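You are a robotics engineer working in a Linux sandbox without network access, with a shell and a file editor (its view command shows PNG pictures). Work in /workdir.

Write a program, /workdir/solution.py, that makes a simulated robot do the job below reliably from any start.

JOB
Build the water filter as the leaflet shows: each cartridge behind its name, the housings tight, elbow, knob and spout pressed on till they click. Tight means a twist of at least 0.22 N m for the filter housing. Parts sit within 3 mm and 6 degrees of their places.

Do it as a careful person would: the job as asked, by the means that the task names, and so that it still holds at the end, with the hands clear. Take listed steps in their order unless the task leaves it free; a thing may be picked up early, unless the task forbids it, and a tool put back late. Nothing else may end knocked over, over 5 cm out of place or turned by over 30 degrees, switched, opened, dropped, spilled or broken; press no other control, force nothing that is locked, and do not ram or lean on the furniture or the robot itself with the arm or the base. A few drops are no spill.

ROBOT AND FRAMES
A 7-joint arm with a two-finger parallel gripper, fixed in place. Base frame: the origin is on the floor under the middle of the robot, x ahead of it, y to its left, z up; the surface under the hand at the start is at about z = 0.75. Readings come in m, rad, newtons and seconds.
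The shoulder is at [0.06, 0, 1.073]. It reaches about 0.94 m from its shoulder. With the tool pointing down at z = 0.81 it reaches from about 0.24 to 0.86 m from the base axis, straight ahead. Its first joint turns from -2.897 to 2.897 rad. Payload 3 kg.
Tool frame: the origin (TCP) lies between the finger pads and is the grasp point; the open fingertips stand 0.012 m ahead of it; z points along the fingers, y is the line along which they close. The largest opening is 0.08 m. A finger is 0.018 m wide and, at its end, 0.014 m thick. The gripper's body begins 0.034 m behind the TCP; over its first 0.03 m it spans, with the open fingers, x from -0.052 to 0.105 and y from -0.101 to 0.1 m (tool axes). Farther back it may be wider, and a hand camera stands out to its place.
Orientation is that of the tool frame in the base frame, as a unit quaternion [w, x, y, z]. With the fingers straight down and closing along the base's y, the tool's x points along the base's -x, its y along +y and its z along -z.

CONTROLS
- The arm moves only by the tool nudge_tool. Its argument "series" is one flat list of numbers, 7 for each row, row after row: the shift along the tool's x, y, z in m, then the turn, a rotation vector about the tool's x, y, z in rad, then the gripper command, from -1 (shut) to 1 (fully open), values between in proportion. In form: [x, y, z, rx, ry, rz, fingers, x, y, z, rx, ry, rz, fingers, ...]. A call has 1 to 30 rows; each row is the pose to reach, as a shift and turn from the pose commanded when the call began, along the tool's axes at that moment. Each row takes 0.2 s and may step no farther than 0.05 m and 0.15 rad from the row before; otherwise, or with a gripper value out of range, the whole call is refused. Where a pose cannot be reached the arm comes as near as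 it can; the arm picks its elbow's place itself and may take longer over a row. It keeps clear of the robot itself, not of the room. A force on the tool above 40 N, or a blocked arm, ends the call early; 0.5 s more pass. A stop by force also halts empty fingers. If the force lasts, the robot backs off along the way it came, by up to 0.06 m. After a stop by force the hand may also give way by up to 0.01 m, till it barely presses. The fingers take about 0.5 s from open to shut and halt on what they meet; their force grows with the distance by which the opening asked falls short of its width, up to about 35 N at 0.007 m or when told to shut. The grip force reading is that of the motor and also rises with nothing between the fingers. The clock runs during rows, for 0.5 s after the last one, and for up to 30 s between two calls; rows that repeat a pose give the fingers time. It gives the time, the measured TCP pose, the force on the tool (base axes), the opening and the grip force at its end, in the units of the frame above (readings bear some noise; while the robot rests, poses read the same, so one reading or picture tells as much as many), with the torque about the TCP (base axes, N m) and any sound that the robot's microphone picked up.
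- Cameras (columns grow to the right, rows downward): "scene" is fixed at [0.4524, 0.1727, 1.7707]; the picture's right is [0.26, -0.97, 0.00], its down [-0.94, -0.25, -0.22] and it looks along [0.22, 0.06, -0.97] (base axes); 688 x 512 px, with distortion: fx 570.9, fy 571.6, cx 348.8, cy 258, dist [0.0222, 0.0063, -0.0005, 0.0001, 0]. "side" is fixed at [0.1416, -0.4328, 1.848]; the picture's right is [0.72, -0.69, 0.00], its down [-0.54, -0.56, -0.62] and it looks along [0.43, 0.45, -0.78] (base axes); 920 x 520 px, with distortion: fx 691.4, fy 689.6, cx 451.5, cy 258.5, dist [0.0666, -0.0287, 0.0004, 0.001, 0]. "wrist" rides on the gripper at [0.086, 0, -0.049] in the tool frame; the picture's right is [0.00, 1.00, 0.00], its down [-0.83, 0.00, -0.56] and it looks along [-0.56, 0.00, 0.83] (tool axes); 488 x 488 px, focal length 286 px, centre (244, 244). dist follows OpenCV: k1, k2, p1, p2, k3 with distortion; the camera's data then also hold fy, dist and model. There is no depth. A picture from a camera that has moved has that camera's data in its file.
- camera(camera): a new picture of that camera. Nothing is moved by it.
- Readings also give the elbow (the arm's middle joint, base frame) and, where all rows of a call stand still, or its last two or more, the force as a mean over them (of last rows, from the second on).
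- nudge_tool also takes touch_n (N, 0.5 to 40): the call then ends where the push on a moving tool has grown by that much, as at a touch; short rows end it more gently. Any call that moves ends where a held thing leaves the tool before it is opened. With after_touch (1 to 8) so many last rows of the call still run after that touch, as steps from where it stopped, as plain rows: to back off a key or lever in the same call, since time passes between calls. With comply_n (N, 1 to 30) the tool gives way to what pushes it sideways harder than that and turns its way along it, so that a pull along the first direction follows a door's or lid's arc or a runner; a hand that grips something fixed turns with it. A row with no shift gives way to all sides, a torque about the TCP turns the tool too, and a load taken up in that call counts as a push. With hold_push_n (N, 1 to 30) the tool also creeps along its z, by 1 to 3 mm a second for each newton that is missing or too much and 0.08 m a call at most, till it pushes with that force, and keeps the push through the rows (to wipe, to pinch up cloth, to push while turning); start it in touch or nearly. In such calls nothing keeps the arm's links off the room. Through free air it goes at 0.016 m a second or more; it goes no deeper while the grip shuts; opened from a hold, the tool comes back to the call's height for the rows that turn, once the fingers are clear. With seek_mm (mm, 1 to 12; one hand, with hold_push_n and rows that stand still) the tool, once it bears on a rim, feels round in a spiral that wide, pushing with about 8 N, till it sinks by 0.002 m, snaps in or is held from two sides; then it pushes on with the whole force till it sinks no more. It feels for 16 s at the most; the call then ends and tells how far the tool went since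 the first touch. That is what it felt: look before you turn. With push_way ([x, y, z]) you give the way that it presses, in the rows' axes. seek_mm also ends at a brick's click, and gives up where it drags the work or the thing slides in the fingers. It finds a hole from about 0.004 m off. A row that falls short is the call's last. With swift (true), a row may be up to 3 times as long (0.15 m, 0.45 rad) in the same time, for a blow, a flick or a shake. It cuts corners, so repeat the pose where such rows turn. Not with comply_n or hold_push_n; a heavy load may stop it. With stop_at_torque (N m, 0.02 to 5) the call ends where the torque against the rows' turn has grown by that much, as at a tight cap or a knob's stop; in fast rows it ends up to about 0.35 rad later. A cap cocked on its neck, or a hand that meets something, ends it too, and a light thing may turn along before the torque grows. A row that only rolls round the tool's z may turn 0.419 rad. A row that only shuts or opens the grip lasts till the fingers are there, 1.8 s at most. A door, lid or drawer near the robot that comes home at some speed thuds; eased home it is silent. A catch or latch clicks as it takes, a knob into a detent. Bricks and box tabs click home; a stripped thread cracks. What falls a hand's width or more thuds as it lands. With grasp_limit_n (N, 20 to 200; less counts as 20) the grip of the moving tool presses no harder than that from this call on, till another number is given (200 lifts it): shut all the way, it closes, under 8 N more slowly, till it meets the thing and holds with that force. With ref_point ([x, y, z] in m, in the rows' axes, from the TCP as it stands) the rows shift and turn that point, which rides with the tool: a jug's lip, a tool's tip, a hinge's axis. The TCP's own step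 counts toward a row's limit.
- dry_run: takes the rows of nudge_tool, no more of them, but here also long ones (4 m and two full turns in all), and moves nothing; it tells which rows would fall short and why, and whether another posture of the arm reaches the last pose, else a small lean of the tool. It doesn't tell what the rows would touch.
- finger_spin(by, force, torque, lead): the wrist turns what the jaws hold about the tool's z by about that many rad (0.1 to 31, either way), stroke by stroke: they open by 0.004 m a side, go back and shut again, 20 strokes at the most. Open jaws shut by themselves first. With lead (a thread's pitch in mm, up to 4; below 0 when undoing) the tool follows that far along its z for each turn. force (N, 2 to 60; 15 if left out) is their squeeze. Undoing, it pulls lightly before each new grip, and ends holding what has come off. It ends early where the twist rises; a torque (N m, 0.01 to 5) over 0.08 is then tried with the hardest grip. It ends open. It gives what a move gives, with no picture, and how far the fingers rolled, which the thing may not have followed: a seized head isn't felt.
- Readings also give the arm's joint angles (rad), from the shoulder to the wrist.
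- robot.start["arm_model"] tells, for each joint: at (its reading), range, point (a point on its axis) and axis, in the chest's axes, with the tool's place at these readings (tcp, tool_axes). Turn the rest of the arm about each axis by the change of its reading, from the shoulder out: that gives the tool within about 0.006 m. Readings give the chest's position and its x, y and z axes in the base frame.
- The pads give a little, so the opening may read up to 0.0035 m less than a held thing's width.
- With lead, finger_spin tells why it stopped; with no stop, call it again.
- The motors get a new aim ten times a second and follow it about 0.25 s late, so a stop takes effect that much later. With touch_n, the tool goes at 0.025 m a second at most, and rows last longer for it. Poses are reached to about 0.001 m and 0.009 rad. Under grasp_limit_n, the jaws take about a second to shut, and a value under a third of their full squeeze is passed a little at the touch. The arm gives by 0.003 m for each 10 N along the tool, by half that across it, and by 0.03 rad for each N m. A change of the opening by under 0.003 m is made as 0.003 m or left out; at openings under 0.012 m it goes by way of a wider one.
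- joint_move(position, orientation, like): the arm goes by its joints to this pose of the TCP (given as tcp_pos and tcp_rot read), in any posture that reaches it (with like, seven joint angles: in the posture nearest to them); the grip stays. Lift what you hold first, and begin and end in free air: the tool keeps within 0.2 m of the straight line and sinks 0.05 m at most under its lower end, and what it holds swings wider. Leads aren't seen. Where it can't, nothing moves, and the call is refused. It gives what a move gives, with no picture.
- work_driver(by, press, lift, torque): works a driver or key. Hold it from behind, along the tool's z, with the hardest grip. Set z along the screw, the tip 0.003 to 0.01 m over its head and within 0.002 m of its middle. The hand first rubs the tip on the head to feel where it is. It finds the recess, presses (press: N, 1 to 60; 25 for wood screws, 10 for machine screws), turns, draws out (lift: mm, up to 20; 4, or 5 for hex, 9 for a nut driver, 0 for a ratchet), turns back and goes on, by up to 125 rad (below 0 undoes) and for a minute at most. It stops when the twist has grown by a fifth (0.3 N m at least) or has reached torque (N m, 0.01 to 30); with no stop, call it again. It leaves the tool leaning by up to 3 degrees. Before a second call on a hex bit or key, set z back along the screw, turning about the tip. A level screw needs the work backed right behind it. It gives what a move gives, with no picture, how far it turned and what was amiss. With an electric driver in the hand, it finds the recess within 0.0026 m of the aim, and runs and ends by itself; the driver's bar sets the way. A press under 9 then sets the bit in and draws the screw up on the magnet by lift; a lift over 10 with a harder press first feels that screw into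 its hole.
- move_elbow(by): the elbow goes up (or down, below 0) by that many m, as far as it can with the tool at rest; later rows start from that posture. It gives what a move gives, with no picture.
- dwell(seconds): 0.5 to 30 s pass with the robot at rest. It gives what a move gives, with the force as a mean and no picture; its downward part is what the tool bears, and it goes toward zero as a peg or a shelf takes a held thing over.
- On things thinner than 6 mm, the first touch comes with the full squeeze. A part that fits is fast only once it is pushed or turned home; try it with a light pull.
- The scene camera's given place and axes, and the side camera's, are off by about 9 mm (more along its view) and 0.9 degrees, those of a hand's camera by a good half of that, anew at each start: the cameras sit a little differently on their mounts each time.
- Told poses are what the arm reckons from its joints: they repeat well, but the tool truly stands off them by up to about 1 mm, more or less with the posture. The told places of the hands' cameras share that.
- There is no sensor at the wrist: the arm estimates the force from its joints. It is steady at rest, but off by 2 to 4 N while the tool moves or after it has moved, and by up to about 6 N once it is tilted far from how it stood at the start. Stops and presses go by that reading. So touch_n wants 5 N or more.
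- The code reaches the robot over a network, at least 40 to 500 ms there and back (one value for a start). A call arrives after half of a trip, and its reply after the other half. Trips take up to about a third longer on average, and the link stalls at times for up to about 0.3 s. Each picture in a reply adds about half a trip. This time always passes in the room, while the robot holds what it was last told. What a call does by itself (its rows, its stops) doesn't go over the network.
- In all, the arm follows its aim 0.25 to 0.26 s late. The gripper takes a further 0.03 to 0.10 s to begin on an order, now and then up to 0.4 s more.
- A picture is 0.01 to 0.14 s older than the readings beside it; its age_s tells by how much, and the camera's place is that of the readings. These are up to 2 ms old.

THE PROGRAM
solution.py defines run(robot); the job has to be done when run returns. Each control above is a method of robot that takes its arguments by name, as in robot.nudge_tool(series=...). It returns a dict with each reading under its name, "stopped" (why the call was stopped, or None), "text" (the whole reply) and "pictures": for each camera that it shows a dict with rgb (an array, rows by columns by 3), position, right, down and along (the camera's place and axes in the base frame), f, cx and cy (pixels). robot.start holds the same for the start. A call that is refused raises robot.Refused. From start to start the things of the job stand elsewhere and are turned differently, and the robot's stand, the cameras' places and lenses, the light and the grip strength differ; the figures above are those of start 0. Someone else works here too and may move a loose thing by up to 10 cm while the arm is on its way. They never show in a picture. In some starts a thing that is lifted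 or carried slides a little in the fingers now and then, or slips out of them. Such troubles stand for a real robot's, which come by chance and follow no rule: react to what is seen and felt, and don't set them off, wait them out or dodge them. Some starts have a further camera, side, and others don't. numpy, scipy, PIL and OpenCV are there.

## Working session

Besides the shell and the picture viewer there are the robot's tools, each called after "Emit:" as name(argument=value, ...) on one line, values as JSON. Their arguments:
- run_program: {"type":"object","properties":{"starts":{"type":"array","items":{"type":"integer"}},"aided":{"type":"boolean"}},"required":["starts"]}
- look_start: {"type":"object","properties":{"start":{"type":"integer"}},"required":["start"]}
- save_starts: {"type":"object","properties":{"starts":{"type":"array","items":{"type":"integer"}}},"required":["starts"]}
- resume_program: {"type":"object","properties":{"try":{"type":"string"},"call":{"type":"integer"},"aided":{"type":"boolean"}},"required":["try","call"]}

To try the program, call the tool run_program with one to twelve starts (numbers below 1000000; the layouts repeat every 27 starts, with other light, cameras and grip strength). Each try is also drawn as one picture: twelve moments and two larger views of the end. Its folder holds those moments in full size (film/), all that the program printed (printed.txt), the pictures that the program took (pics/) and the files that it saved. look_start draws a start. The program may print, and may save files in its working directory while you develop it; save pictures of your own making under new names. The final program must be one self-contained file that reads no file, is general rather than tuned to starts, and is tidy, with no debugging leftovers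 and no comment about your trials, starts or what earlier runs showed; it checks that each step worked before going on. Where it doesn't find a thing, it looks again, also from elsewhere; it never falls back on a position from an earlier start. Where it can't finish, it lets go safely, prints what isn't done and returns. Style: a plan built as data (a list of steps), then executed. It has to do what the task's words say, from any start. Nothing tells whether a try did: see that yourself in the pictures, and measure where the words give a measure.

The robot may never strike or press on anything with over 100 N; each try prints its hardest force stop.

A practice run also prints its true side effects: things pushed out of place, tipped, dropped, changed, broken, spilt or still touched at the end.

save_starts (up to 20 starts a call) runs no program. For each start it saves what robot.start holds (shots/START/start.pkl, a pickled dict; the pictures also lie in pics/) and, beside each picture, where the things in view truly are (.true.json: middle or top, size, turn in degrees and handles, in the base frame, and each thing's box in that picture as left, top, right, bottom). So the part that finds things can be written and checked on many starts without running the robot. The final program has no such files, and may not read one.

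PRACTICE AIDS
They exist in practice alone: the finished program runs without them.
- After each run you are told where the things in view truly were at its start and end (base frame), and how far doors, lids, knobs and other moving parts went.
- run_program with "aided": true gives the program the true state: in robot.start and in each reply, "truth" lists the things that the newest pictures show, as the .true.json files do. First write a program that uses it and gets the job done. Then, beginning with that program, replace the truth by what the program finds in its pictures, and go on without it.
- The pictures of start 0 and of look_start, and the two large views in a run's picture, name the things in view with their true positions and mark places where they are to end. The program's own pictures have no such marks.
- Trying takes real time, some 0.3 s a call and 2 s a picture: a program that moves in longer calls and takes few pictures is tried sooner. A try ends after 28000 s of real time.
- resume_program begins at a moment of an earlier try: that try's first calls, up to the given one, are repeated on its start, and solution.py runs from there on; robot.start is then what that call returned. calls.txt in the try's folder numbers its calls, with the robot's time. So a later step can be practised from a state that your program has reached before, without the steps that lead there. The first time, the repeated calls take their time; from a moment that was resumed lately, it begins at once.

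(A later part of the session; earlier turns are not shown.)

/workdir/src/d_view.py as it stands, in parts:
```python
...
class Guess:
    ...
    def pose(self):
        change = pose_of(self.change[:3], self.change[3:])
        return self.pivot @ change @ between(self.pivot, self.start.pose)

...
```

```bash
cd /workdir; cat > tv.sh <<'E'
# tv.sh RUN from-pattern nlines
grep -v "support base\|support board\|nudge_tool {'touch\|strain" runs/$1/trace.txt | sed -e "s/, 'push_way': \[[^]]*\]//; s/the tool went since the first touch/went/; s/; the commanded pose.*//" | cut -c1-${W:-140} | awk -v p="$2" '$0~p{f=1} f' | head -$3
E
sh tv.sh 017_start30 "survey" 24; echo; sh tv.sh 017_start31 "STEP seal" 44 | tail -32
```

```text
[52] survey t=152 [2.3, 2.1, -11.2] [0.3, -0.4, -0.1]
[52] STEP seal ring t=152 cpu 88 rss 422
[58]   stayed base True 0.78 err[0.0, -0.6, 0.3]
[58]   grasp base w48 lean 0.1
[66]   grasped w=47.4 bias [0.3, -0.3, 0.0] [-0.4, -0.2, 0.1] 0.66
[74]   stayed base True 0.76 err[-0.2, 0.1, 0.2]
[76]   stayed seal ring True 0.82 err[-0.5, 0.4, -0.8] z0.766 t0
[76]   grasp seal ring w4 lean 2.0
[80]   support seal ring 0.72 err[-0.4, 0.3, 0.5] z0.766 t0
[85]   grasped w=5.0 bias [1.0, -0.8, -0.3] [-1.5, 3.6, -1.2] 0.73
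[87]   hold sup 0.62 err[1.3, 0.1, -0.4] z0.79 t4
[87]   bring to base lean 0.0
[90]   hold [-0.0, 0.1, 0.4] [0.1, 0.4, 1.5] sup 0.36 err[0.3, -0.9, -0.5] z0.813 t4
[93]   hold [-0.0, -0.5, -0.6] [0.0, 0.2, 0.4] sup 0.33 err[0.7, -1.9, -0.3] z0.799 t3
[101]   inspect seal ring [0.7, 2.3] 2.2 sup [0.73, 0.73] err[0.1, -0.8, -4.8] z0.774 t15
[106]   inspect seal ring [0.8, 2.6] 2.6 sup [0.69, 0.74] err[-0.4, -0.8, -3.7] z0.774 t15
[112]   inspect seal ring [0.9, 2.7] 2.7 sup [0.69, 0.72] err[-0.3, -0.7, -3.9] z0.774 t15
[116]   inspect seal ring [0.8, 2.7] 2.6 sup [0.7, 0.75] err[-0.3, -0.8, -3.5] z0.774 t15
[122]   inspect seal ring [4.4, 0.9] 1.2 sup [0.69, 0.53] err[3.4, -4.6, -5.3] z0.774 t15
[124]   stayed seal ring True 0.79 err[-0.1, -1.1, -1.1] z0.774 t15
[124] !! seal ring: no grip leads to its place
[127]   stayed seal ring True 0.80 err[-0.7, -0.8, -3.3] z0.774 t15
[127] !! seal ring: no grip leads to its place
[130]   stayed seal ring True 0.80 err[-0.2, -0.8, -3.7] z0.774 t15

[82]   grasp seal ring w4 lean 3.0
[86]   support seal ring 0.70 err[-0.6, -1.5, 1.0] z0.766 t0
[91]   grasped w=4.9 bias [1.2, -2.4, 1.3] [-2.8, -3.2, -1.4] 0.45
[93]   hold sup 0.38 err[0.6, 0.2, 0.2] z0.789 t6
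[93]   bring to base lean 0.4
[95]   hold sup 0.38 err[0.3, -1.1, 1.2] z0.81 t4
[97]   hold sup 0.36 err[0.8, -1.7, 0.7] z0.796 t4
[108]   inspect seal ring [0.1, 2.0] 0.4 sup [0.72, 0.74] err[-0.8, -1.8, -5.4] z0.778 t14
[108] STEP seal ring t=332 cpu 103 rss 428
[111]   stayed seal ring True 0.81 err[-0.9, -1.3, 0.1] z0.766 t0
[111]   grasp seal ring w4 lean 3.0
[114]   support seal ring 0.65 err[-0.8, -1.1, 0.9] z0.766 t0
[118]   grasped w=4.9 bias [-0.3, -0.0, -0.1] [2.0, 1.9, -0.3] 0.39
[120]   hold sup 0.35 err[1.2, -0.8, -3.5] z0.791 t7
[120]   bring to base lean 3.8
[123]   hold sup 0.28 err[1.0, 0.5, -4.1] z0.814 t7
[126]   hold sup 0.29 err[0.2, 0.0, -4.3] z0.799 t6
[137]   inspect seal ring [0.5, -0.1] 1.5 sup [0.71, 0.68] err[-1.3, -1.0, -7.3] z0.775 t14
[137] STEP sediment cartridge t=390 cpu 106 rss 428
[140]   stayed sediment cartridge True 0.67 err[-1.4, -3.1, 0.6] z0.758 t0
[140]   grasp sediment cartridge w40 lean 30.0
[145]   support sediment cartridge 0.76 err[-1.3, -0.3, -1.3] z0.758 t0
[150]   grasped w=40.7 bias [-1.2, -0.7, -1.3] [-0.0, 0.6, 0.0] 0.52
[152]   hold sup 0.54 err[-1.3, -1.3, -1.9] z0.783 t1
[152]   bring to base lean 29.7
[153]     nudge_tool {} z=0.8881 F [0.1, 4.2, -3.3] w 0.0 stopped in row 24: the held thing left the tool
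[153] !! sediment cartridge: the part slipped from the fingers
[155]   FIND sediment cartridge
[160]   spot sediment cartridge True 2 err[-0.8, -1.0, -0.3] z0.748 t90
[163]   stayed sediment cartridge True 0.55 err[-0.9, 0.1, 0.6] z0.748 t90
[163] !! sediment cartridge: no grip leads to its place
[167]   stayed sediment cartridge True 0.57 err[-1.1, 0.0, 0.8] z0.748 t90
```

```bash
cd /workdir; sh tv.sh 017_start32 "STEP spout" 40; echo; sh tv.sh 017_start37 "STEP spout" 75
```

```text
[470] STEP spout t=1303 cpu 140 rss 429
[475]   stayed spout True 0.50 err[-0.6, -1.9, -2.1] z0.747 t94 y-130.0
[475]   grasp spout w26 lean 5.6
[479]   support spout 0.66 err[-0.4, -1.9, -1.4] z0.747 t94 y-130.0
[484]   grasped w=24.8 bias [-0.0, 1.0, 0.0] [0.6, 0.4, 0.8] 0.65
[486]   hold sup 0.50 err[-0.5, -1.5, -2.0] z0.773 t94 y-118.0
[486]   bring to table lean 3.6
[490]   hold [0.0, 0.0, -0.3] [0.0, 0.9, 0.2] sup 0.41 err[-0.3, -1.3, -1.5] z0.762 t94 y-149.0
[493]   hold [0.0, 0.1, -0.5] [-0.0, 0.3, 0.1] sup 0.38 err[-0.8, -1.3, -1.5] z0.747 t94 y-147.0
[497]   feel left 4.2
[504]   stayed spout True 0.53 err[-0.4, -1.2, -1.5] z0.742 t94 y-179.0
[504]   grasp spout w26 lean 4.1
[509]   support spout 0.63 err[0.1, -1.0, -0.5] z0.742 t94 y-179.0
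[513]   grasped w=24.8 bias [0.2, 0.7, 0.1] [0.6, 0.6, 0.4] 0.67
[515]   hold sup 0.65 err[0.7, -0.8, -0.2] z0.767 t94 y-179.0
[515]   bring to table lean 3.6
[517]   hold [-0.0, -0.0, 0.3] [0.0, -0.1, 0.2] sup 0.47 err[0.6, -0.6, -0.1] z0.764 t94 y-175.0
[519]   hold sup 0.57 err[0.8, -0.7, -0.2] z0.746 t94 y-174.0
[522]   feel left 3.2
[530]   stayed spout True 0.48 err[0.2, -0.1, -2.3] z0.742 t94 y-179.0
[530]   grasp spout w26 lean 3.9
[534]   support spout 0.53 err[0.5, -0.2, -2.0] z0.742 t94 y-179.0
[539]   grasped w=24.8 bias [-0.8, 0.3, -0.3] [-0.4, 1.9, 0.5] 0.66
[541]   hold [-0.0, 0.0, 0.4] [-0.0, -0.7, -0.0] sup 0.42 err[1.2, -0.3, -1.2] z0.766 t94 y-168.0
[541]   bring to table lean 4.3
[544]   hold [0.0, 0.0, -0.3] [-0.0, 0.5, -0.1] sup 0.48 err[0.4, 0.3, -2.1] z0.764 t94 y-171.0
[547]   hold [-0.0, -0.1, 0.5] [0.1, 0.0, -0.0] sup 0.43 err[0.5, -0.2, -1.9] z0.749 t93 y-163.0
[551]   feel left 3.2
[559]   stayed spout True 0.47 err[0.2, -0.4, -2.5] z0.742 t94 y180.0
[559]   grasp spout w26 lean 4.0
[563]   support spout 0.59 err[0.2, -0.8, -1.5] z0.742 t94 y180.0
[568]   grasped w=24.8 bias [-0.4, 0.7, -0.9] [0.3, 1.1, 0.6] 0.66
[570]   hold [0.0, -0.0, -0.5] [0.1, -0.1, -0.0] sup 0.43 err[-0.2, -0.1, -1.0] z0.766 t94 y-179.0
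[570]   bring to table lean 3.7
[573]   hold sup 0.62 err[-0.1, -0.7, -1.1] z0.764 t93 y-163.0
[575]   hold [-0.0, -0.2, 0.7] [0.2, -0.0, 0.3] sup 0.33 err[-0.5, -0.9, -1.4] z0.746 t94 y-162.0
[578]   feel left 3.5
[584]   stayed spout True 0.47 err[0.3, -1.0, -2.4] z0.742 t94 y-179.0
[584]   grasp spout w26 lean 4.1
[588]   support spout 0.59 err[0.2, -1.5, -1.4] z0.742 t94 y-179.0

[463] STEP spout t=1410 cpu 154 rss 428
[469]   stayed spout True 0.48 err[1.2, 0.1, -1.1] z0.756 t5 y-91.0
[469]   grasp spout w10 lean 4.1
[473]   support spout 0.56 err[1.2, 0.1, -1.1] z0.756 t5 y-91.0
[477]   grasped w=9.4 bias [1.7, 4.7, -1.0] [1.8, -0.6, -0.5] 0.65
[479]   hold sup 0.58 err[0.6, -0.1, -1.6] z0.781 t5 y-91.0
[479]   bring to base lean 0.1
[483]   hold [-0.0, 0.1, -0.8] [-0.3, -1.7, 0.5] sup 0.24 err[0.2, -1.9, -1.1] z0.818 t1 y175.0
[485]   hold [0.0, 0.3, -0.3] [0.9, -1.8, 0.2] sup 0.44 err[-0.9, -3.5, -2.0] z0.8 t1 y175.0
[489]   feel left 15.8
[490]     nudge_tool {'hold_push_n': 16, 'seek_mm': 3.0} z=0.9346 F [0.6, 0.7, 7.7] w 0.0094 went: [-0.0001, -0.0031, -0.0012]
[490]   pushed (16, 0.003) [0.1, -3.2, -1.3] F [0.6 0.7 7.7] t=1489
[490] !! spout: it did not find its way in
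[492]   hold sup 0.15 err[3.3, -4.4, -3.9] z0.814 t4 y-178.0
[492]   bring to base lean 3.7
[494]   hold sup 0.15 err[2.8, -4.5, -4.0] z0.817 t4 y-178.0
[497]   hold sup 0.17 err[2.7, -5.3, -4.2] z0.801 t3 y-179.0
[501]   feel left 14.6
[502]     nudge_tool {'hold_push_n': 16, 'seek_mm': 3.0} z=0.9336 F [-1.7, 0.4, 9.0] w 0.0094 went: [0.0004, -0.0023, -0.0011]
[502]   pushed (16, 0.003) [0.5, -2.0, -1.2] F [-1.7  0.4  9. ] t=1523
[503]   pushed (16, 0) [0.3, -0.3, 0.0] F [-2.3 -0.6 15.6] t=1526
[504]   pushed (24, 0) [0.7, -0.4, -0.1] F [-3.1 -1.  23.8] t=1529
[505]     nudge_tool {'hold_push_n': 30, 'seek_mm': 3.0} z=0.9326 F [-1.6, 0.3, 7.4] w 0.0095 went: [-0.0002, -0.0025, -0.0009]
[505]   pushed (30, 0.003) [-0.3, -2.3, -0.9] F [-1.6  0.3  7.4] t=1546
[509]   pushed (30, 0) [0.3, -0.8, -0.1] F [-3.  -0.1 14.6] t=1554
[517] !! spout: it is not to be seen in its place
[518]   FIND spout
[524]   spot spout True 2 err[0.9, -1.3, -0.5] z0.742 t94 y-28.0
[530]   stayed spout True 0.62 err[1.2, -1.4, -0.5] z0.742 t94 y-28.0
[530]   grasp spout w10 lean 28.4
[535]   support spout 0.65 err[1.3, -0.9, -1.3] z0.742 t94 y-28.0
[541]   grasped w=8.8 bias [-0.1, -0.7, -0.9] [-0.3, -0.5, 0.5] 0.54
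[543]   hold sup 0.38 err[2.4, -0.0, -1.0] z0.766 t94 y-18.0
[543]   bring to board lean 64.7
[545]     nudge_tool {} z=1.0089 F [-1.3, 2.6, -0.7] w 0.0088 out of reach, approached as far as the arm can: row 19 (row 19: joint 5, 7 at 
[546]     nudge_tool {} z=0.9919 F [-1.3, 1.2, -0.5] w 0.0088 out of reach, approached as far as the arm can: row 2 (row 2: joint 5, 7 at it
[547]     nudge_tool {} z=0.9917 F [-1.3, 1.3, -0.2] w 0.0088 out of reach, approached as far as the arm can: row 1 (row 1: joint 5, 7 at it
[548]   hold [-0.2, 0.8, 0.4] [2.1, -1.4, -0.1] sup 0.33 err[1.1, 0.8, -2.0] z0.868 t27 y-20.0
[549]     nudge_tool {} z=0.9905 F [-1.1, 1.7, 0.1] w 0.0088 out of reach, approached as far as the arm can: row 1 (row 1: joint 5, 7 at its
[550]     nudge_tool {} z=0.9893 F [-1.1, 1.9, 0.0] w 0.0088 out of reach, approached as far as the arm can: row 1 (row 1: joint 5, 7 at its
[551]   hold sup 0.56 err[1.5, 1.0, -2.2] z0.866 t27 y-20.0
[552]     nudge_tool {} z=0.9883 F [-1.3, 2.1, -0.1] w 0.0088 out of reach, approached as far as the arm can: row 1 (row 1: joint 5, 7 at it
[553]     nudge_tool {} z=0.9878 F [-0.8, 1.9, 0.7] w 0.0088 out of reach, approached as far as the arm can: row 1 (row 1: joint 5, 7 at its
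[555]   feel left 151.6
[556]     nudge_tool {'hold_push_n': 8, 'seek_mm': 5.0} z=0.9767 F [-1.0, 2.1, 1.0] w 0.0088 out of reach, approached as far as the arm can:
[556]   pushed (8, 0.005) [0.9, 1.3, -8.1] F [-1.   2.1  1. ] t=1676
[556] !! spout: it came to rest too high
[558]   hold sup 0.67 err[1.0, 0.8, -1.2] z0.878 t25 y-20.0
[558]   bring to board lean 63.1
[559]     nudge_tool {} z=1.0018 F [-1.7, 3.8, -0.1] w 0.0088 out of reach, approached as far as the arm can: row 3 (row 3: joint 5, 7 at it
[560]     nudge_tool {} z=1.0006 F [-2.2, 3.7, 0.4] w 0.0088 out of reach, approached as far as the arm can: row 1 (row 1: joint 5, 7 at its
[561]   hold sup 0.62 err[1.1, 0.7, -1.9] z0.878 t24 y-20.0
[562]     nudge_tool {} z=0.9997 F [-2.1, 3.3, 0.8] w 0.0088 out of reach, approached as far as the arm can: row 1 (row 1: joint 5, 7 at its
[563]     nudge_tool {} z=0.9988 F [-2.4, 2.8, 0.5] w 0.0088 out of reach, approached as far as the arm can: row 1 (row 1: joint 5, 7 at its
[564]   hold [-0.0, -0.3, -0.0] [0.2, 0.0, 0.1] sup 0.53 err[1.0, 0.5, -1.6] z0.877 t23 y-20.0
[565]     nudge_tool {} z=0.9975 F [-2.1, 3.0, 0.4] w 0.0088 out of reach, approached as far as the arm can: row 1 (row 1: joint 5, 7 at its
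[566]     nudge_tool {} z=0.9962 F [-1.4, 2.4, 0.2] w 0.0088 out of reach, approached as far as the arm can: row 1 (row 1: joint 5, 7 at its
[568]   feel left 153.8
[569]     nudge_tool {'hold_push_n': 8, 'seek_mm': 5.0} z=0.9829 F [-1.7, 2.3, 0.1] w 0.0088 out of reach, approached as far as the arm can:
[569]   pushed (8, 0.005) [0.9, 0.9, -9.2] F [-1.7  2.3  0.1] t=1706
[569] !! spout: it came to rest too high
[571]   hold [0.2, 0.7, 0.1] [-0.1, 0.2, 0.0] sup 0.36 err[1.4, 1.0, -1.7] z0.885 t22 y-20.0
[571]   bring to board lean 63.1
[572]     nudge_tool {} z=1.0071 F [-0.2, 2.2, 0.9] w 0.0088 out of reach, approached as far as the arm can: row 3 (row 3: joint 5, 7 at its
[573]     nudge_tool {} z=1.0059 F [0.1, 1.5, 0.8] w 0.0088 out of reach, approached as far as the arm can: row 1 (row 1: joint 5, 7 at its 
[574]   hold [-0.3, -0.4, -0.3] [-0.1, -0.2, -0.0] sup 0.43 err[1.0, 0.1, -1.3] z0.886 t21 y-20.0
[575]     nudge_tool {} z=1.0049 F [-0.3, 1.9, 0.9] w 0.0088 out of reach, approached as far as the arm can: row 1 (row 1: joint 5, 7 at its
[576]     nudge_tool {} z=1.0038 F [-0.4, 1.5, 0.1] w 0.0088 out of reach, approached as far as the arm can: row 1 (row 1: joint 5, 7 at its
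[577]   hold [0.4, -0.7, 0.3] [-0.2, -0.0, -0.2] sup 0.31 err[1.2, 0.4, -2.0] z0.883 t21 y-20.0
[578]     nudge_tool {} z=1.0025 F [-0.7, 1.4, 0.2] w 0.0088 out of reach, approached as far as the arm can: row 1 (row 1: joint 5, 7 at its
[579]     nudge_tool {} z=1.0013 F [-0.9, 1.2, 0.2] w 0.0088 out of reach, approached as far as the arm can: row 1 (row 1: joint 5, 7 at its
[581]   feel left 153.1
[582]     nudge_tool {'hold_push_n': 8, 'seek_mm': 5.0} z=0.9846 F [-0.4, 1.2, 0.5] w 0.0088 out of reach, approached as far as the arm can:
[582]   pushed (8, 0.005) [0.8, 1.1, -10.2] F [-0.4  1.2  0.5] t=1736
[582] !! spout: it came to rest too high
```

```bash
cd /workdir; ls; wc -l src/*.py; cat src/a_frames.py src/b_parts.py
```

```text
cal.pkl
cam.py
col.pkl
dev.py
dv.py
exp.py
g7.pkl
geo.py
lg.py
lib0.py
meas2.py
meas3.py
mk.sh
mon.sh
mon.txt
montage.py
mp.py
o1.txt
o2.txt
ob.py
pics
pr.py
runs
sh.py
shots
solution.py
src
start0
sub.py
t1.py
t10.py
t11.py
t12.py
t13.py
t14.py
t15.py
t16.py
t17.py
t18.py
t19.py
t2.py
t20.py
t21.py
t3.py
t4.py
t5.py
t6.py
t7.py
t8.py
t9.py
tr.py
tv.sh
viz
  106 src/a_frames.py
  264 src/b_parts.py
  289 src/c_arm.py
  290 src/d_view.py
  136 src/e_search.py
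  392 src/f_bench.py
  155 src/g_route.py
  210 src/h_hand.py
  219 src/i_plan.py
 2061 total
"""Builds the water filter: rings, cartridges, housings, elbow, knob and spout.

Things are found by fitting their shapes to pictures of the wrist camera. Every grip, view and
path is chosen against a height map of what was seen. PLAN, at the end, lists the steps.
"""
import copy
import re
from dataclasses import dataclass, replace
from functools import cached_property
from typing import Callable, NamedTuple

import cv2
import numpy as np
from scipy import ndimage
from scipy.spatial import ConvexHull, KDTree
from scipy.spatial.transform import Rotation

MM = 0.001
DEG = np.pi / 180
TABLE = 0.75
X, Y, Z = np.eye(3)


class Mishap(Exception):
    """Something did not go as planned; the step is tried again from a fresh look."""


# ---------------------------------------------------------------------------------------------
# Poses (4 x 4 matrices)
# ---------------------------------------------------------------------------------------------

def pose_of(at=(0, 0, 0), turn=(0, 0, 0)):
    """A pose from a place and a rotation vector."""
    pose = np.eye(4)
    pose[:3, :3] = Rotation.from_rotvec(turn).as_matrix()
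    pose[:3, 3] = at
    return pose


def turned(axis, angle):
    return pose_of(turn=np.multiply(axis, angle))


def shifted(pose, by):
    return pose_of(at=by) @ pose


def placed(pose, points):
    """Points taken through a pose, or through each of a stack of poses."""
    return np.asarray(points) @ np.swapaxes(pose[..., :3, :3], -1, -2) + pose[..., None, :3, 3]


def turn_of(pose):
    return Rotation.from_matrix(pose[..., :3, :3]).as_rotvec()


def between(first, second):
    """The second pose as seen from the first."""
    return np.linalg.inv(first) @ second


def unit(vectors):
    return vectors / (np.linalg.norm(vectors, axis=-1, keepdims=True) + 1e-12)


def length(vectors):
    return np.linalg.norm(vectors, axis=-1)


def wrapped(angle):
    return (angle + np.pi) % (2 * np.pi) - np.pi


def heading(angle):
    return np.array([np.cos(angle), np.sin(angle), 0.0])


def spread(low, high, spacing):
    """Evenly spaced values that include both ends."""
    return np.linspace(low, high, int(np.ceil(abs(high - low) / spacing - 1e-9)) + 1)


def some(points, most):
    return points[np.linspace(0, len(points) - 1, min(most, len(points))).astype(int)]


def lattice(*axes):
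    return np.stack(np.meshgrid(*axes, indexing="ij"), -1).reshape(-1, len(axes))


def box_points(x, y, z, spacing):
    """Points on the faces of a box whose sides are given as ranges in mm."""
    points = lattice(*(spread(*side, spacing) for side in (x, y, z)))
    on_face = (points == points.min(0)).any(1) | (points == points.max(0)).any(1)
    return points[on_face] * MM


def circle(axis, count):
    """Unit vectors all round an axis."""
    first = unit(np.cross(axis, X if abs(axis[0]) < 0.9 else Y))
    angles = (np.arange(count)[:, None] + 0.5) * 2 * np.pi / count
    return np.cos(angles) * first + np.sin(angles) * np.cross(axis, first)


SPINS = np.array([turned(Z, angle) for angle in np.arange(0, 360, 15) * DEG])
DOWNWARD = turned(Y, np.pi)


# ---------------------------------------------------------------------------------------------
# The parts: shapes (given in mm), ways to rest and ways to be gripped
# ---------------------------------------------------------------------------------------------

class Cone(NamedTuple):
    """A cylinder or cone. `edges` names what shows: rims a and b, and the sides s."""
    a: tuple
    b: tuple
    radius_a: float
    radius_b: float
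    colour: str = ""
    edges: str = "abs"
    opaque: bool = True
    bulky: bool = True


class Grip(NamedTuple):
    tool: np.ndarray
    width: float
    opening: float
    cost: float


def upright(bottom, top, radius, colour="", edges="abs", at=(0, 0), top_radius=None, **flags):
    return Cone((*at, bottom), (*at, top), radius, top_radius or radius, colour, edges, **flags)


def mark(height, radius, at=(0, 0)):
    """The rim of a hole."""
    return upright(height - 0.1, height, radius, edges="b", at=at, opaque=False, bulky=False)


def pipe(points, radius, colour, edges="s", **flags):
    return [Cone(a, b, radius, radius, colour, edges, **flags) for a, b in zip(points, points[1:])]


def rounded_edge(half_x, half_y, height, radius):
    x, y, z = half_x - radius, half_y - radius, height - radius
    return pipe([(-x, -y, z), (x, -y, z), (x, y, z), (-x, y, z), (-x, -y, z)], radius, "")


class Shape:
    """Cones, perhaps on a slab (half length, half width, height, colour), sampled in metres."""

    def __init__(self, cones, slab=None):
        self.slab = None if slab is None else np.array(slab[:3]) * MM
        rims, sides, coats, skin, solids = [], [], [], [], []
        for cone in cones:
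            a, b = np.array(cone.a) * MM, np.array(cone.b) * MM
            radii = np.array([cone.radius_a, cone.radius_b]) * MM
            axis, span = unit(b - a), length(b - a)
            for name, centre, radius in zip("ab", (a, b), radii):
                if name in cone.edges:
                    out = circle(axis, int(14 + radius / (1.2 * MM)))
                    rims.append(np.c_[centre + radius * out, np.cross(axis, out)])
            if "s" in cone.edges:
                count = int(np.clip(span / (3 * MM), 1, 10 + span / (16 * MM)))
                sides += [np.r_[a + share * (b - a), axis, np.interp(share, (0, 1), radii)]
                          for share in (np.arange(count) + 0.5) / count]
            if cone.colour:
                coats += [(cone.colour, point) for point in self.surface(a, b, radii, 6 * MM, 0.7)]
            if cone.bulky:
                skin.append(self.surface(a, b, radii, 1.3 * MM, 0.0))
            if cone.opaque:
                solids.append(np.r_[a, axis, span, radii.min()])
        if slab is not None:
            x, y, z = self.slab
            faces = box_points((-slab[0], slab[0]), (-slab[1], slab[1]), (0, slab[2]), 1.5)
            skin.append(faces[faces[:, 2] > 0])
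            across = np.linspace(-0.93, 0.93, 9)
            coats += [(slab[3], point) for point in lattice(across * x, across * y, [z])]
        self.rims, self.sides = np.vstack(rims or [np.empty((0, 6))]), np.reshape(sides, (-1, 7))
        self.solids = np.reshape(solids, (-1, 8))
        self.skin = np.vstack(skin)
        self.coat = np.array([point for _, point in coats])
        self.coat_colour = np.array([colour for colour, _ in coats])
        self.ground = "wood" if slab is not None and slab[3] == "green" else "ground"
        self.middle = (self.skin.min(0) + self.skin.max(0)) / 2
        self.size = length(self.skin - self.middle).max()

    @property
    def outline(self):
        return some(self.skin, 300)

    def joined(self, other, pose):
        """This shape with another one fixed to it."""
        whole = copy.copy(self)
        for name in ("rims", "sides", "solids", "skin", "coat"):
            rows = getattr(other, name).copy()
            rows[:, :3] = placed(pose, rows[:, :3])
            if rows.shape[1] > 3:
                rows[:, 3:6] = rows[:, 3:6] @ pose[:3, :3].T
            setattr(whole, name, np.vstack([getattr(self, name), rows]))
        whole.coat_colour = np.concatenate([self.coat_colour, other.coat_colour])
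        whole.size = length(whole.skin - whole.middle).max()
        return whole

    @staticmethod
    def surface(a, b, radii, spacing, lid_from):
        """Points on a cone's wall and on its lids."""
        axis = unit(b - a)
        count = max(1, int(np.ceil(length(b - a) / spacing)))
        hoops = [(a + share * (b - a), np.interp(share, (0, 1), radii))
                 for share in ((np.arange(count) + 0.5) / count if lid_from else
                               np.linspace(0, 1, count + 1))]
        for centre, radius in zip((a, b), radii):
            hoops += [(centre, r) for r in ([lid_from * radius] if lid_from else
                                            np.arange(0, radius, spacing))]
        return np.vstack([centre + radius * circle(axis, int(3 + 2 * np.pi * radius / spacing))
                          for centre, radius in hoops])


def grips_at(point, closing, width, leans, cost=0.0, clearance=10, backs=(0,)):
    """Grips on a point (mm) with the fingers closing along an axis and leaning about it."""
    facing = turned(Z, np.arctan2(-closing[0], closing[1]))
    return [Grip(pose_of(np.array(point) * MM) @ facing @ turned(Y, lean * DEG) @ DOWNWARD
                 @ pose_of(-back * MM * Z), width * MM, min(width + 2 * clearance, 80) * MM,
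                 cost + 0.12 * back)
            for lean in leans for back in backs]


def both_ways(point, closing, *args, **options):
    """The same grips with the camera on either side."""
    return grips_at(point, closing, *args, **options) + grips_at(point, -closing, *args, **options)


@dataclass(eq=False)
class Kind:
    """A kind of thing.

    likely: the likeness from which it counts as seen; rests: its poses on level ground at height
    zero, upright first; spacing: the step of a search for it; play: how far its height and tilt
    stray from a rest; stemmed: it stands upright only in a holder; squat: it can be let go tilted.
    """
    shape: Shape
    likely: float
    rests: tuple = (np.eye(4),)
    grips: tuple = ()
    round: bool = False
    spacing: float = 3.5 * MM
    play: tuple = (1 * MM, 0.4 * DEG)
    stemmed: bool = False
    squat: bool = False

    def spins_freely(self, pose):
        """Whether turning it about the vertical changes nothing."""
        return self.round and abs(pose[2, 2]) > 0.9


def lying(radius, side=1):
    return pose_of(radius * MM * Z, side * 90 * DEG * Y)


def while_lying(radius, places, cost):
    """Plumb grips that serve to shift a lying part. Places: (point, closing axis, width)."""
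    return [grip._replace(tool=between(lying(radius, side), grip.tool))
            for side in (1, -1) for (along, across), closing, width in places
            for clearance, extra in ((8, 0), (4, 2))
            for grip in both_ways((side * along, across, radius), closing, width, (0,), cost + extra,
                                  clearance, backs=(12 - 0.6 * radius, 12 - 0.3 * radius))]


BOSSES = [(-88, 28), (0, 28), (88, 28)]
INLET, VALVE, OUTLET = (-108, -46), (0, -46), (108, -46)
PLATE_TOP, BOSS_TOP, SOCKET_TOP = 28, 42, 44
LEANS = range(-60, 61, 10)
STEEP_LEANS = [*range(-65, -24, 5), *range(25, 66, 5)]

BASE = Kind(
    Shape(rounded_edge(135, 70, PLATE_TOP, 3)
          + [cone for at in BOSSES for cone in (
              upright(PLATE_TOP, 39.7, 23.8, "grey", at=at),
              upright(39.7, BOSS_TOP, 23.8, "", "b", at, 21.9),
              upright(BOSS_TOP, 55, 6, "", "s", at, bulky=False),
              upright(55, 58, 6, "", "b", at, 3, bulky=False))]
          + [cone for at in (INLET, OUTLET) for cone in (
              upright(PLATE_TOP, SOCKET_TOP, 11.7, "grey", at=at), mark(SOCKET_TOP, 8.2, at))]
          + [upright(PLATE_TOP, 33.3, 12, "grey", at=VALVE),
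             upright(33.3, 45, 4, "", "s", VALVE)],
          slab=(135, 70, PLATE_TOP, "grey")),
    likely=0.45, spacing=8 * MM,
    grips=[grip for point, width, cost in (((0, 28, 42.5), 47.6, 0), ((*VALVE, 47.5), 8, 6),
                                           ((*OUTLET, 45), 23.4, 9))
           for closing in (X, Y) for grip in both_ways(point, closing, width, (-20, 0, 20), cost, 7,
                                                       backs=(0, 3))])

BOARD = Kind(Shape(rounded_edge(160, 105, 8, 1), slab=(160, 105, 8, "green")), likely=0.3,
             spacing=12 * MM)
HOLDER = Shape([upright(0, 16, 14.4, "green"), mark(16, 6.5)])
HOLDERS = [(-100, 58, 8), (115, 58, 8)]

RING = Kind(
    Shape([upright(0.4, 3.6, radius, edges="ab", opaque=False, bulky=False) for radius in (29, 24.8)]
          + pipe([(*26.9 * heading(angle)[:2], 2) for angle in spread(0, 2 * np.pi, 0.4)],
                 2.05, "red", "")),
    grips=[Grip(pose_of((0, 27 * MM, tips * MM)) @ turned(X, -roll * DEG) @ turned(Z, side)
                @ DOWNWARD @ pose_of(-12 * MM * Z), 4.4 * MM, 16 * MM, cost + 0.1 * roll)
           for tips, cost in ((-0.3, 0.0), (0.8, 1.0)) for roll in (0, 4, 8, 12)
           for side in (0, np.pi)],
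    likely=0.36, rests=(np.eye(4), pose_of(8 * MM * Z)), round=True, spacing=2 * MM,
    play=(3 * MM, 3 * DEG))


def cartridge(colour, body_colour, likely):
    return Kind(
        Shape([upright(0, 5, 20.8, colour), upright(5, 85, 19.8, body_colour, "s"),
               upright(85, 90, 20.8, colour), mark(90, 6.5), mark(0, 6.5)]),
        likely, rests=(np.eye(4), lying(20.8)), round=True,
        grips=grips_at((0, 0, 72), Y, 40, LEANS, clearance=12, backs=(0, 4)))


SEDIMENT = cartridge("white", "white", 0.47)
CARBON = cartridge("black", "black", 0.35)
MINERAL = cartridge("orange", "grit", 0.55)

CAP_GRIP, = grips_at((0, 0, 127), Y, 40, (0,))
HOUSING = Kind(
    Shape([upright(0, 14.5, 29.2, "blue"), upright(14.5, 104, 28, "", "s"),
           upright(104, 110, 28.4, "blue"), upright(110, 126, 20, "blue", "as"),
           upright(126, 128, 20, "blue", "b", top_radius=18)]),
    likely=0.42, rests=(np.eye(4), lying(29)), round=True,
    grips=grips_at((0, 0, 125.5), Y, 40, range(-20, 21, 10), backs=(0, 2.5))
    + grips_at((0, 0, 105), Y, 57, LEANS, cost=2.5))

KNOB = Kind(
    Shape([upright(0, 18.5, 14.7, "blue"), upright(18.5, 20, 14.7, "blue", "", top_radius=13),
           mark(0, 4.2)]),
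    likely=0.45, rests=(np.eye(4), lying(14.6), pose_of(20 * MM * Z, np.pi * Y)),
    round=True, squat=True, spacing=3 * MM,
    grips=grips_at((0, 0, 10), Y, 29.3, range(-150, 151, 10), clearance=8, backs=(4.5, 7, 9)))

ELBOW = Kind(
    Shape([upright(0, 1.8, 4.3, "", "a", top_radius=6), upright(1.8, 14, 6, "white", "s"),
           upright(14, 40, 9.5, "white"), Cone((0, -6, 32), (0, -26, 32), 8, 8, "white", "bs"),
           Cone((0, -26, 32), (0, -30, 32), 7, 7, "blue", "bs")]),
    rests=(np.eye(4), lying(9.5), lying(9.5, -1), pose_of(40 * MM * Z, np.pi * Y)),
    grips=both_ways((0, 0, 30), X, 19, LEANS, clearance=8, backs=(0, 3))
    + both_ways((0, -10.2, 32), Y, 39.5, STEEP_LEANS, cost=1.0, clearance=7, backs=(5, 8, 11))
    + both_ways((0, -10.2, 29), Y, 39.5, (-150, -135, 135, 150), cost=1.0, clearance=7,
                backs=(6, 9, 12))
    + while_lying(9.5, [((36, -10.2), Y, 39.5), ((20, 0), X, 40), ((20, 5), X, 40),
                        ((32, -23), X, 16)], cost=1.0),
    likely=0.38, spacing=3 * MM, play=(2 * MM, 4 * DEG), stemmed=True, squat=True)

SPOUT_RISE = [(0, -30 + 30 * np.cos(a), 135 + 30 * np.sin(a)) for a in spread(0, np.pi / 2, 0.3)]
SPOUT_FALL = [(0, -42 - 19 * np.sin(a), 146 + 19 * np.cos(a)) for a in spread(0, np.pi / 2, 0.4)]
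TUBE = 4.75
SPOUT = Kind(
    Shape([upright(0, 1.8, 4.3, "", "a", top_radius=6), upright(1.8, 14, 6, "chrome", "s"),
           upright(14, 40, 12.8, "grey"), upright(40, 135, TUBE, "chrome", "s"),
           *pipe(SPOUT_RISE[:-1], TUBE, "chrome"),
           *pipe(SPOUT_RISE[-2:] + SPOUT_FALL[:2], TUBE, "grey"),
           *pipe(SPOUT_FALL[1:], TUBE, "chrome"),
           Cone(SPOUT_FALL[-1], (0, -61, 127), TUBE, TUBE, "chrome", "bs")]),
    rests=(pose_of(2 * MM * Z, 2.8 * DEG * X),
           *(pose_of(height * MM * Z, side * slope * DEG * Y)
             for height, slope in ((15.4, 93.6), (13, 90)) for side in (1, -1))),
    grips=both_ways((0, -2, 144), X, 10, (0,), clearance=9)
    + both_ways((0, 0, 116), Y, 10, (-65, -55, -45, 45, 55, 65), 2.0, clearance=7, backs=(5, 7, 9))
    + both_ways((0, 0, 102), Y, 10, (-65, -60, 60, 65), 2.0, clearance=7, backs=(5, 7, 9))
    + while_lying(13, [((29, 0), Y, 26)], cost=1.0) + while_lying(5, [((70, 0), Y, 10)], cost=2.0),
    likely=0.33, play=(3 * MM, 3 * DEG), stemmed=True)
```

```bash
cd /workdir; cat src/c_arm.py
```

```text
# ---------------------------------------------------------------------------------------------
# Room to move: the hand's outline and a height map of the table
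# ---------------------------------------------------------------------------------------------

FINGER = np.vstack([box_points((-9, 9), (0, 14), (0, 12), 4),
                    box_points((-9, 9), (0, 18), (-12, 0), 6),
                    box_points((-10, 10), (0, 27), (-34, -16), 7)])
FINGERS = np.vstack([FINGER, FINGER * [1, -1, 1]])
FINGER_SIDE = np.repeat([1.0, -1.0], len(FINGER))
HAND = np.vstack([box_points((-21, 21), (-102, 102), (-44, -34), 10),
                  box_points((-32, 32), (-104, 104), (-100, -50), 11),
                  box_points((-52, -25), (-18, 18), (-90, -39), 9),
                  box_points((72, 105), (-20, 20), (-85, -39), 9),
                  box_points((32, 72), (-14, 14), (-100, -60), 14),
                  box_points((-45, 45), (-85, 45), (-165, -100), 18)])
LINK_BALL = 0.056 * np.vstack([[-Z], circle(Z, 12), unit(circle(Z, 10) - 0.8 * Z)])


def finger_points(tools, openings):
    """The fingers' outline for a stack of tool poses, each with its own opening."""
    apart = np.reshape(openings, (-1, 1, 1)) / 2 * FINGER_SIDE[:, None]
    return placed(tools, FINGERS) + apart * tools[:, None, :3, 1]


class Relief:
    """The highest point of things over each cell of the table, widened by several margins."""

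    CELL = 2 * MM
    MARGINS = np.array([2, 4, 8, 14, 22]) * MM

    def __init__(self, points, floor=TABLE):
        self.floor, self.corner = floor, points[:, :2].min(0) - 0.03
        size = ((points[:, :2].max(0) + 0.03 - self.corner) / self.CELL).astype(int) + 1
        self.height = np.full(size, floor, np.float32)
        np.maximum.at(self.height, self.cells(points), points[:, 2])
        widths = 2 * np.round(self.MARGINS / self.CELL).astype(int) + 1
        self.widened = np.stack([
            cv2.dilate(self.height, cv2.getStructuringElement(cv2.MORPH_ELLIPSE, (width, width)))
            for width in widths])

    def cells(self, points):
        index = ((points[..., :2] - self.corner) / self.CELL).astype(np.int32)
        return tuple(np.clip(index[..., k], 0, self.height.shape[k] - 1) for k in (0, 1))

    def gap(self, points):
        """The least distance from each set of points to the relief; below zero if inside it."""
        cells, heights = self.cells(points), points[..., 2].astype(np.float32)
        above = np.stack([(heights - layer[cells]).min(-1) for layer in self.widened], -1)
        gap = np.hypot(np.r_[0, self.MARGINS[:-1]], np.maximum(above, 0)).min(-1)
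        return np.where(above[..., 0] < 0, above[..., 0], np.minimum(gap, self.MARGINS[-1]))

    def fringe(self, layer):
        """Points just outside the things, at their height."""
        cells = np.argwhere((self.widened[layer] > self.floor) & (self.widened[layer - 1] == self.floor))
        return np.c_[self.corner + (cells + 0.5) * self.CELL, self.widened[layer][tuple(cells.T)]]

    def buried(self, points):
        """The share of the points that lie inside things."""
        return (points[:, 2] < self.height[self.cells(points)] - 4 * MM).mean()

    def is_bare(self, points):
        """Whether nothing stands at or next to any of the points."""
        return (self.widened[2][self.cells(points)] <= self.floor).all()

    def lift_to_clear(self, points):
        """How far the points have to rise to pass over everything with the widest margin."""
        return float((self.widened[-1][self.cells(points)] - points[..., 2]).max()
                     + self.MARGINS[-1])


# ---------------------------------------------------------------------------------------------
# The arm
# ---------------------------------------------------------------------------------------------

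class Linkage:
    """The arm's kinematics, with the third joint kept straight."""

    REACH = 0.712
    EASY_REACH = 0.67

    def __init__(self, start):
        model = start["arm_model"]
        chest, tool = np.eye(4), np.eye(4)
        chest[:3] = np.c_[np.transpose(start["chest axes"]), start["chest position"]]
        tool[:3] = np.c_[np.transpose(model["tool_axes"]), model["tcp"]]
        self.tool = chest @ tool
        self.rest, self.limits = np.array(model["at"]), np.array(model["range"])
        self.points = placed(chest, model["point"])
        self.axes = unit(np.array(model["axis"]) @ chest[:3, :3].T)
        self.shoulder = self.points[1]
        wrist = placed(np.linalg.inv(self.tool), self.points[5:6])[0]
        self.wrist_back, self.wrist_aside = -wrist[2], length(wrist[:2])

    def azimuth(self, places):
        return np.arctan2(places[..., 1] - self.shoulder[1], places[..., 0] - self.shoulder[0])

    def radius(self, places):
        return length((places - self.shoulder)[..., :2])

    def stretch(self, tools):
        """About how far the wrist is from the shoulder at these tool poses."""
        along = tools[..., :3, 2]
        home = self.shoulder - tools[..., :3, 3] + self.wrist_back * along
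        aside = unit(home - (home * along).sum(-1, keepdims=True) * along)
        return length(home - self.wrist_aside * aside)

    def forward(self, joints):
        """Tool poses, and each joint's point and axis, for a stack of joint angles."""
        frame = np.tile(np.eye(4), (len(joints), 1, 1))
        link = frame.copy()
        points, axes = [], []
        for point, axis, angle in zip(self.points, self.axes, (joints - self.rest).T):
            points.append(frame[:, :3, :3] @ point + frame[:, :3, 3])
            axes.append(frame[:, :3, :3] @ axis)
            link[:, :3, :3] = Rotation.from_rotvec(angle[:, None] * axis).as_matrix()
            link[:, :3, 3] = point - link[:, :3, :3] @ point
            frame = frame @ link
        return frame @ self.tool, np.stack(points, 1), np.stack(axes, 1)

    def solve(self, tools):
        """Joint angles for tool poses, their least margin to a limit, and the forearm's outline."""
        joints = np.tile([0, 0.5, 0, 1.6, 0, 1.0, 0], (len(tools), 1))
        joints[:, 0] = self.azimuth(tools[:, :3, 3])
        joints[:, 6] = joints[:, 0] - lean_and_spin(tools)[1]
        for _ in range(20):
            now, points, axes = self.forward(joints)
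            error = np.c_[4 * (tools - now)[:, :3, 3], turn_of(tools @ np.linalg.inv(now))]
            slopes = np.concatenate([4 * np.cross(axes, now[:, None, :3, 3] - points), axes], 2)
            slopes[:, 2] = 0
            normal = slopes @ np.swapaxes(slopes, 1, 2) + 0.003 * np.eye(7)
            joints += np.clip(np.linalg.solve(normal, slopes @ error[..., None])[..., 0], -0.4, 0.4)
            joints[:, 3] = np.maximum(joints[:, 3], 0.55)
        middle = self.limits[6].mean()
        joints[:, 6] = middle + wrapped(joints[:, 6] - middle)
        margin = np.minimum(joints - self.limits[:, 0], self.limits[:, 1] - joints).min(1)
        margin[length(error) > 0.01] = -1
        elbow, wrist, across = points[:, 3], points[:, 5], axes[:, 5]
        behind = tools[:, :3, 3] - self.wrist_back * tools[:, :3, 2]
        balls = [behind, (behind + wrist) / 2, wrist - 0.025 * across, wrist + 0.075 * across]
        balls += [wrist + share * (elbow - wrist) + aside * across
                  for share, aside in ((0.15, 0.06), (0.3, 0.04), (0.5, 0.0))]
        outline = np.stack(balls, 1)[:, :, None] + LINK_BALL
        return joints, margin, outline.reshape(len(tools), -1, 3)


def lean_and_spin(tools):
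    """Splits tool poses into a lean (a level rotation vector) and a spin about the vertical."""
    x, y, z, w = Rotation.from_matrix((tools @ DOWNWARD)[..., :3, :3]).as_quat().T
    spin = 2 * np.arctan2(z, w)
    lean = Rotation.from_quat(np.transpose([x, y, z, w])) * Rotation.from_rotvec(
        -np.multiply.outer(spin, Z))
    return lean.as_rotvec(), spin


GIVE = 0.3 * MM  # by which the arm gives way to each newton


class Arm:
    """Moves the tool, and keeps the newest readings."""

    def __init__(self, robot):
        self.robot = robot
        self.linkage = Linkage(robot.start)
        self.opening, self.clicked = robot.start["gripper_width"], False
        self.note(robot.start)

    def note(self, reading):
        self.reading = reading
        self.pose = pose_of(reading["tcp_pos"],
                            Rotation.from_quat(np.roll(reading["tcp_rot"], -1)).as_rotvec())
        self.width = reading["gripper_width"]
        self.force = np.array(reading["wrist_force"])
        for sound in re.findall("click|snap|pop", str(reading.get("heard", ""))):
            self.clicked = sound != "pop"
        return reading["stopped"]

    def follow(self, poses, **options):
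        """Runs through the poses, one row each. Returns why it was stopped, if it was."""
        grip = float(np.clip(self.opening / 0.04 - 1, -1, 1))
        origin, poses = self.pose, list(poses)
        while poses:
            rows, last = [], origin
            while poses and len(rows) < 30 and (not rows or length(rows[-1][3:6]) < 2.2):
                last = poses.pop(0)
                step = between(origin, last)
                rows.append(np.r_[step[:3, 3], turn_of(step), grip])
            series = np.concatenate(rows).tolist()
            stopped = self.note(self.robot.nudge_tool(series=series, **options))
            if stopped and "left the tool" in stopped:
                raise Mishap("the part slipped from the fingers")
            if stopped:
                return stopped
            origin = last
        return None

    @staticmethod
    def line(first, last, stride):
        """Rows from one pose straight to another."""
        way, turn = (last - first)[:3, 3], turn_of(between(first, last))
        count = max(1, int(np.ceil(max(length(way) / stride, length(turn) / 0.1))))
        return [shifted(first, share * way) @ pose_of(turn=share * turn)
                for share in np.arange(1, count + 1) / count]

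    def move(self, goal, stride=0.015, **options):
        return self.follow(self.line(self.pose, goal, stride), **options)

    def move_freely(self, goal, stride=0.015):
        """A straight move through free air that ends right at the goal."""
        self.expect_free(self.move(goal, stride))
        self.settle(goal)

    def feel(self, goal, force=8.0):
        """Moves gently toward the goal until something is met. Returns how much way is left."""
        left = np.inf
        for _ in range(3):
            stopped = self.move(goal, 0.005, touch_n=force)
            before, left = left, length((goal - self.pose)[:3, 3])
            if not stopped or before - left < 1 * MM:
                break
        return left

    def push_down(self, force, seek=0.0):
        """Pushes down with a force, after feeling for a hole `seek` far round; then eases off."""
        idle, down = self.force[2], self.pose[:3, :3].T @ -Z
        self.follow([self.pose] * 10, hold_push_n=force, push_way=down.tolist(),
                    **({"seek_mm": seek / MM} if seek else {}))
        for _ in range(3):
            if self.force[2] - idle > 9:
                self.follow([shifted(self.pose, (self.force[2] - idle - 6) * GIVE * Z)] * 3)

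    def settle(self, goal):
        if length((goal - self.pose)[:3, 3]) > 0.6 * MM:
            self.expect_free(self.move(goal))

    @staticmethod
    def expect_free(stopped):
        if stopped:
            raise Mishap(f"a move was cut short ({stopped})")

    def set_fingers(self, opening):
        """Opens or shuts the fingers and waits for them; 0 shuts with full force."""
        self.opening = opening
        self.follow([self.pose] * 3)

    def within_reach(self, tool):
        """The pose, drawn toward the shoulder as far as the arm's length demands."""
        while self.linkage.stretch(tool) > Linkage.REACH:
            tool = shifted(tool, -2 * MM * heading(self.linkage.azimuth(tool[:3, 3])))
        return tool

    def travel(self, goal, relief, load=np.empty((0, 3))):
        """Goes up, across and down to the goal, with a load (tool frame) clear of the relief."""
        linkage, ends = self.linkage, np.array([self.pose, goal])
        leans, spins = lean_and_spin(ends)
        azimuths, radii = linkage.azimuth(ends[:, :3, 3]), linkage.radius(ends[:, :3, 3])
        roll = linkage.solve(ends[1:])[0][0, 6] - self.reading["joint angles"][6]
        expected = azimuths[1] - azimuths[0] - roll
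        spins[1] = spins[0] + expected + wrapped(spins[1] - spins[0] - expected)
        first, last = np.c_[azimuths, radii, leans, spins]
        change = last - first
        count = max(np.hypot(change[0] * radii.max(), change[1]) / 0.04,
                    (length(change[2:5]) + abs(change[5])) / 0.1)
        level = ends[:, 2, 3].max()
        across = np.array([
            pose_of(np.r_[linkage.shoulder[:2], level] + way[1] * heading(way[0]), way[2:5])
            @ turned(Z, way[5]) @ DOWNWARD
            for way in np.linspace(first, last, int(count) + 2)])
        for _ in range(2):
            across = np.array([self.within_reach(tool) for tool in across])
            outline = np.concatenate([placed(across, np.vstack([HAND, load])),
                                      finger_points(across, max(self.width, self.opening)),
                                      linkage.solve(across)[2]], 1)
            across[:, 2, 3] += max(relief.lift_to_clear(outline), 0)
        across = [self.within_reach(tool) for tool in across]
        rows = self.upright_line(self.pose, across[0]) + across[:1]
        for before, after in zip(across, across[1:]):
            rows += self.line(before, after, 0.045)
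        rows += across[-1:] * 2 + self.upright_line(goal, across[-1])[-2::-1] + [goal] * 2
        self.expect_free(self.follow(rows))
        self.settle(goal)

    def upright_line(self, low, high):
        """Rows from a low pose to one above it, which stay plumb as long as the reach allows."""
        rows = [low]
        for rise in spread(0, high[2, 3] - low[2, 3], 0.025)[1:]:
            rows += self.line(rows[-1], self.within_reach(shifted(low, rise * Z)), 0.03)
        return rows[1:] + self.line(rows[-1], high, 0.03)
```

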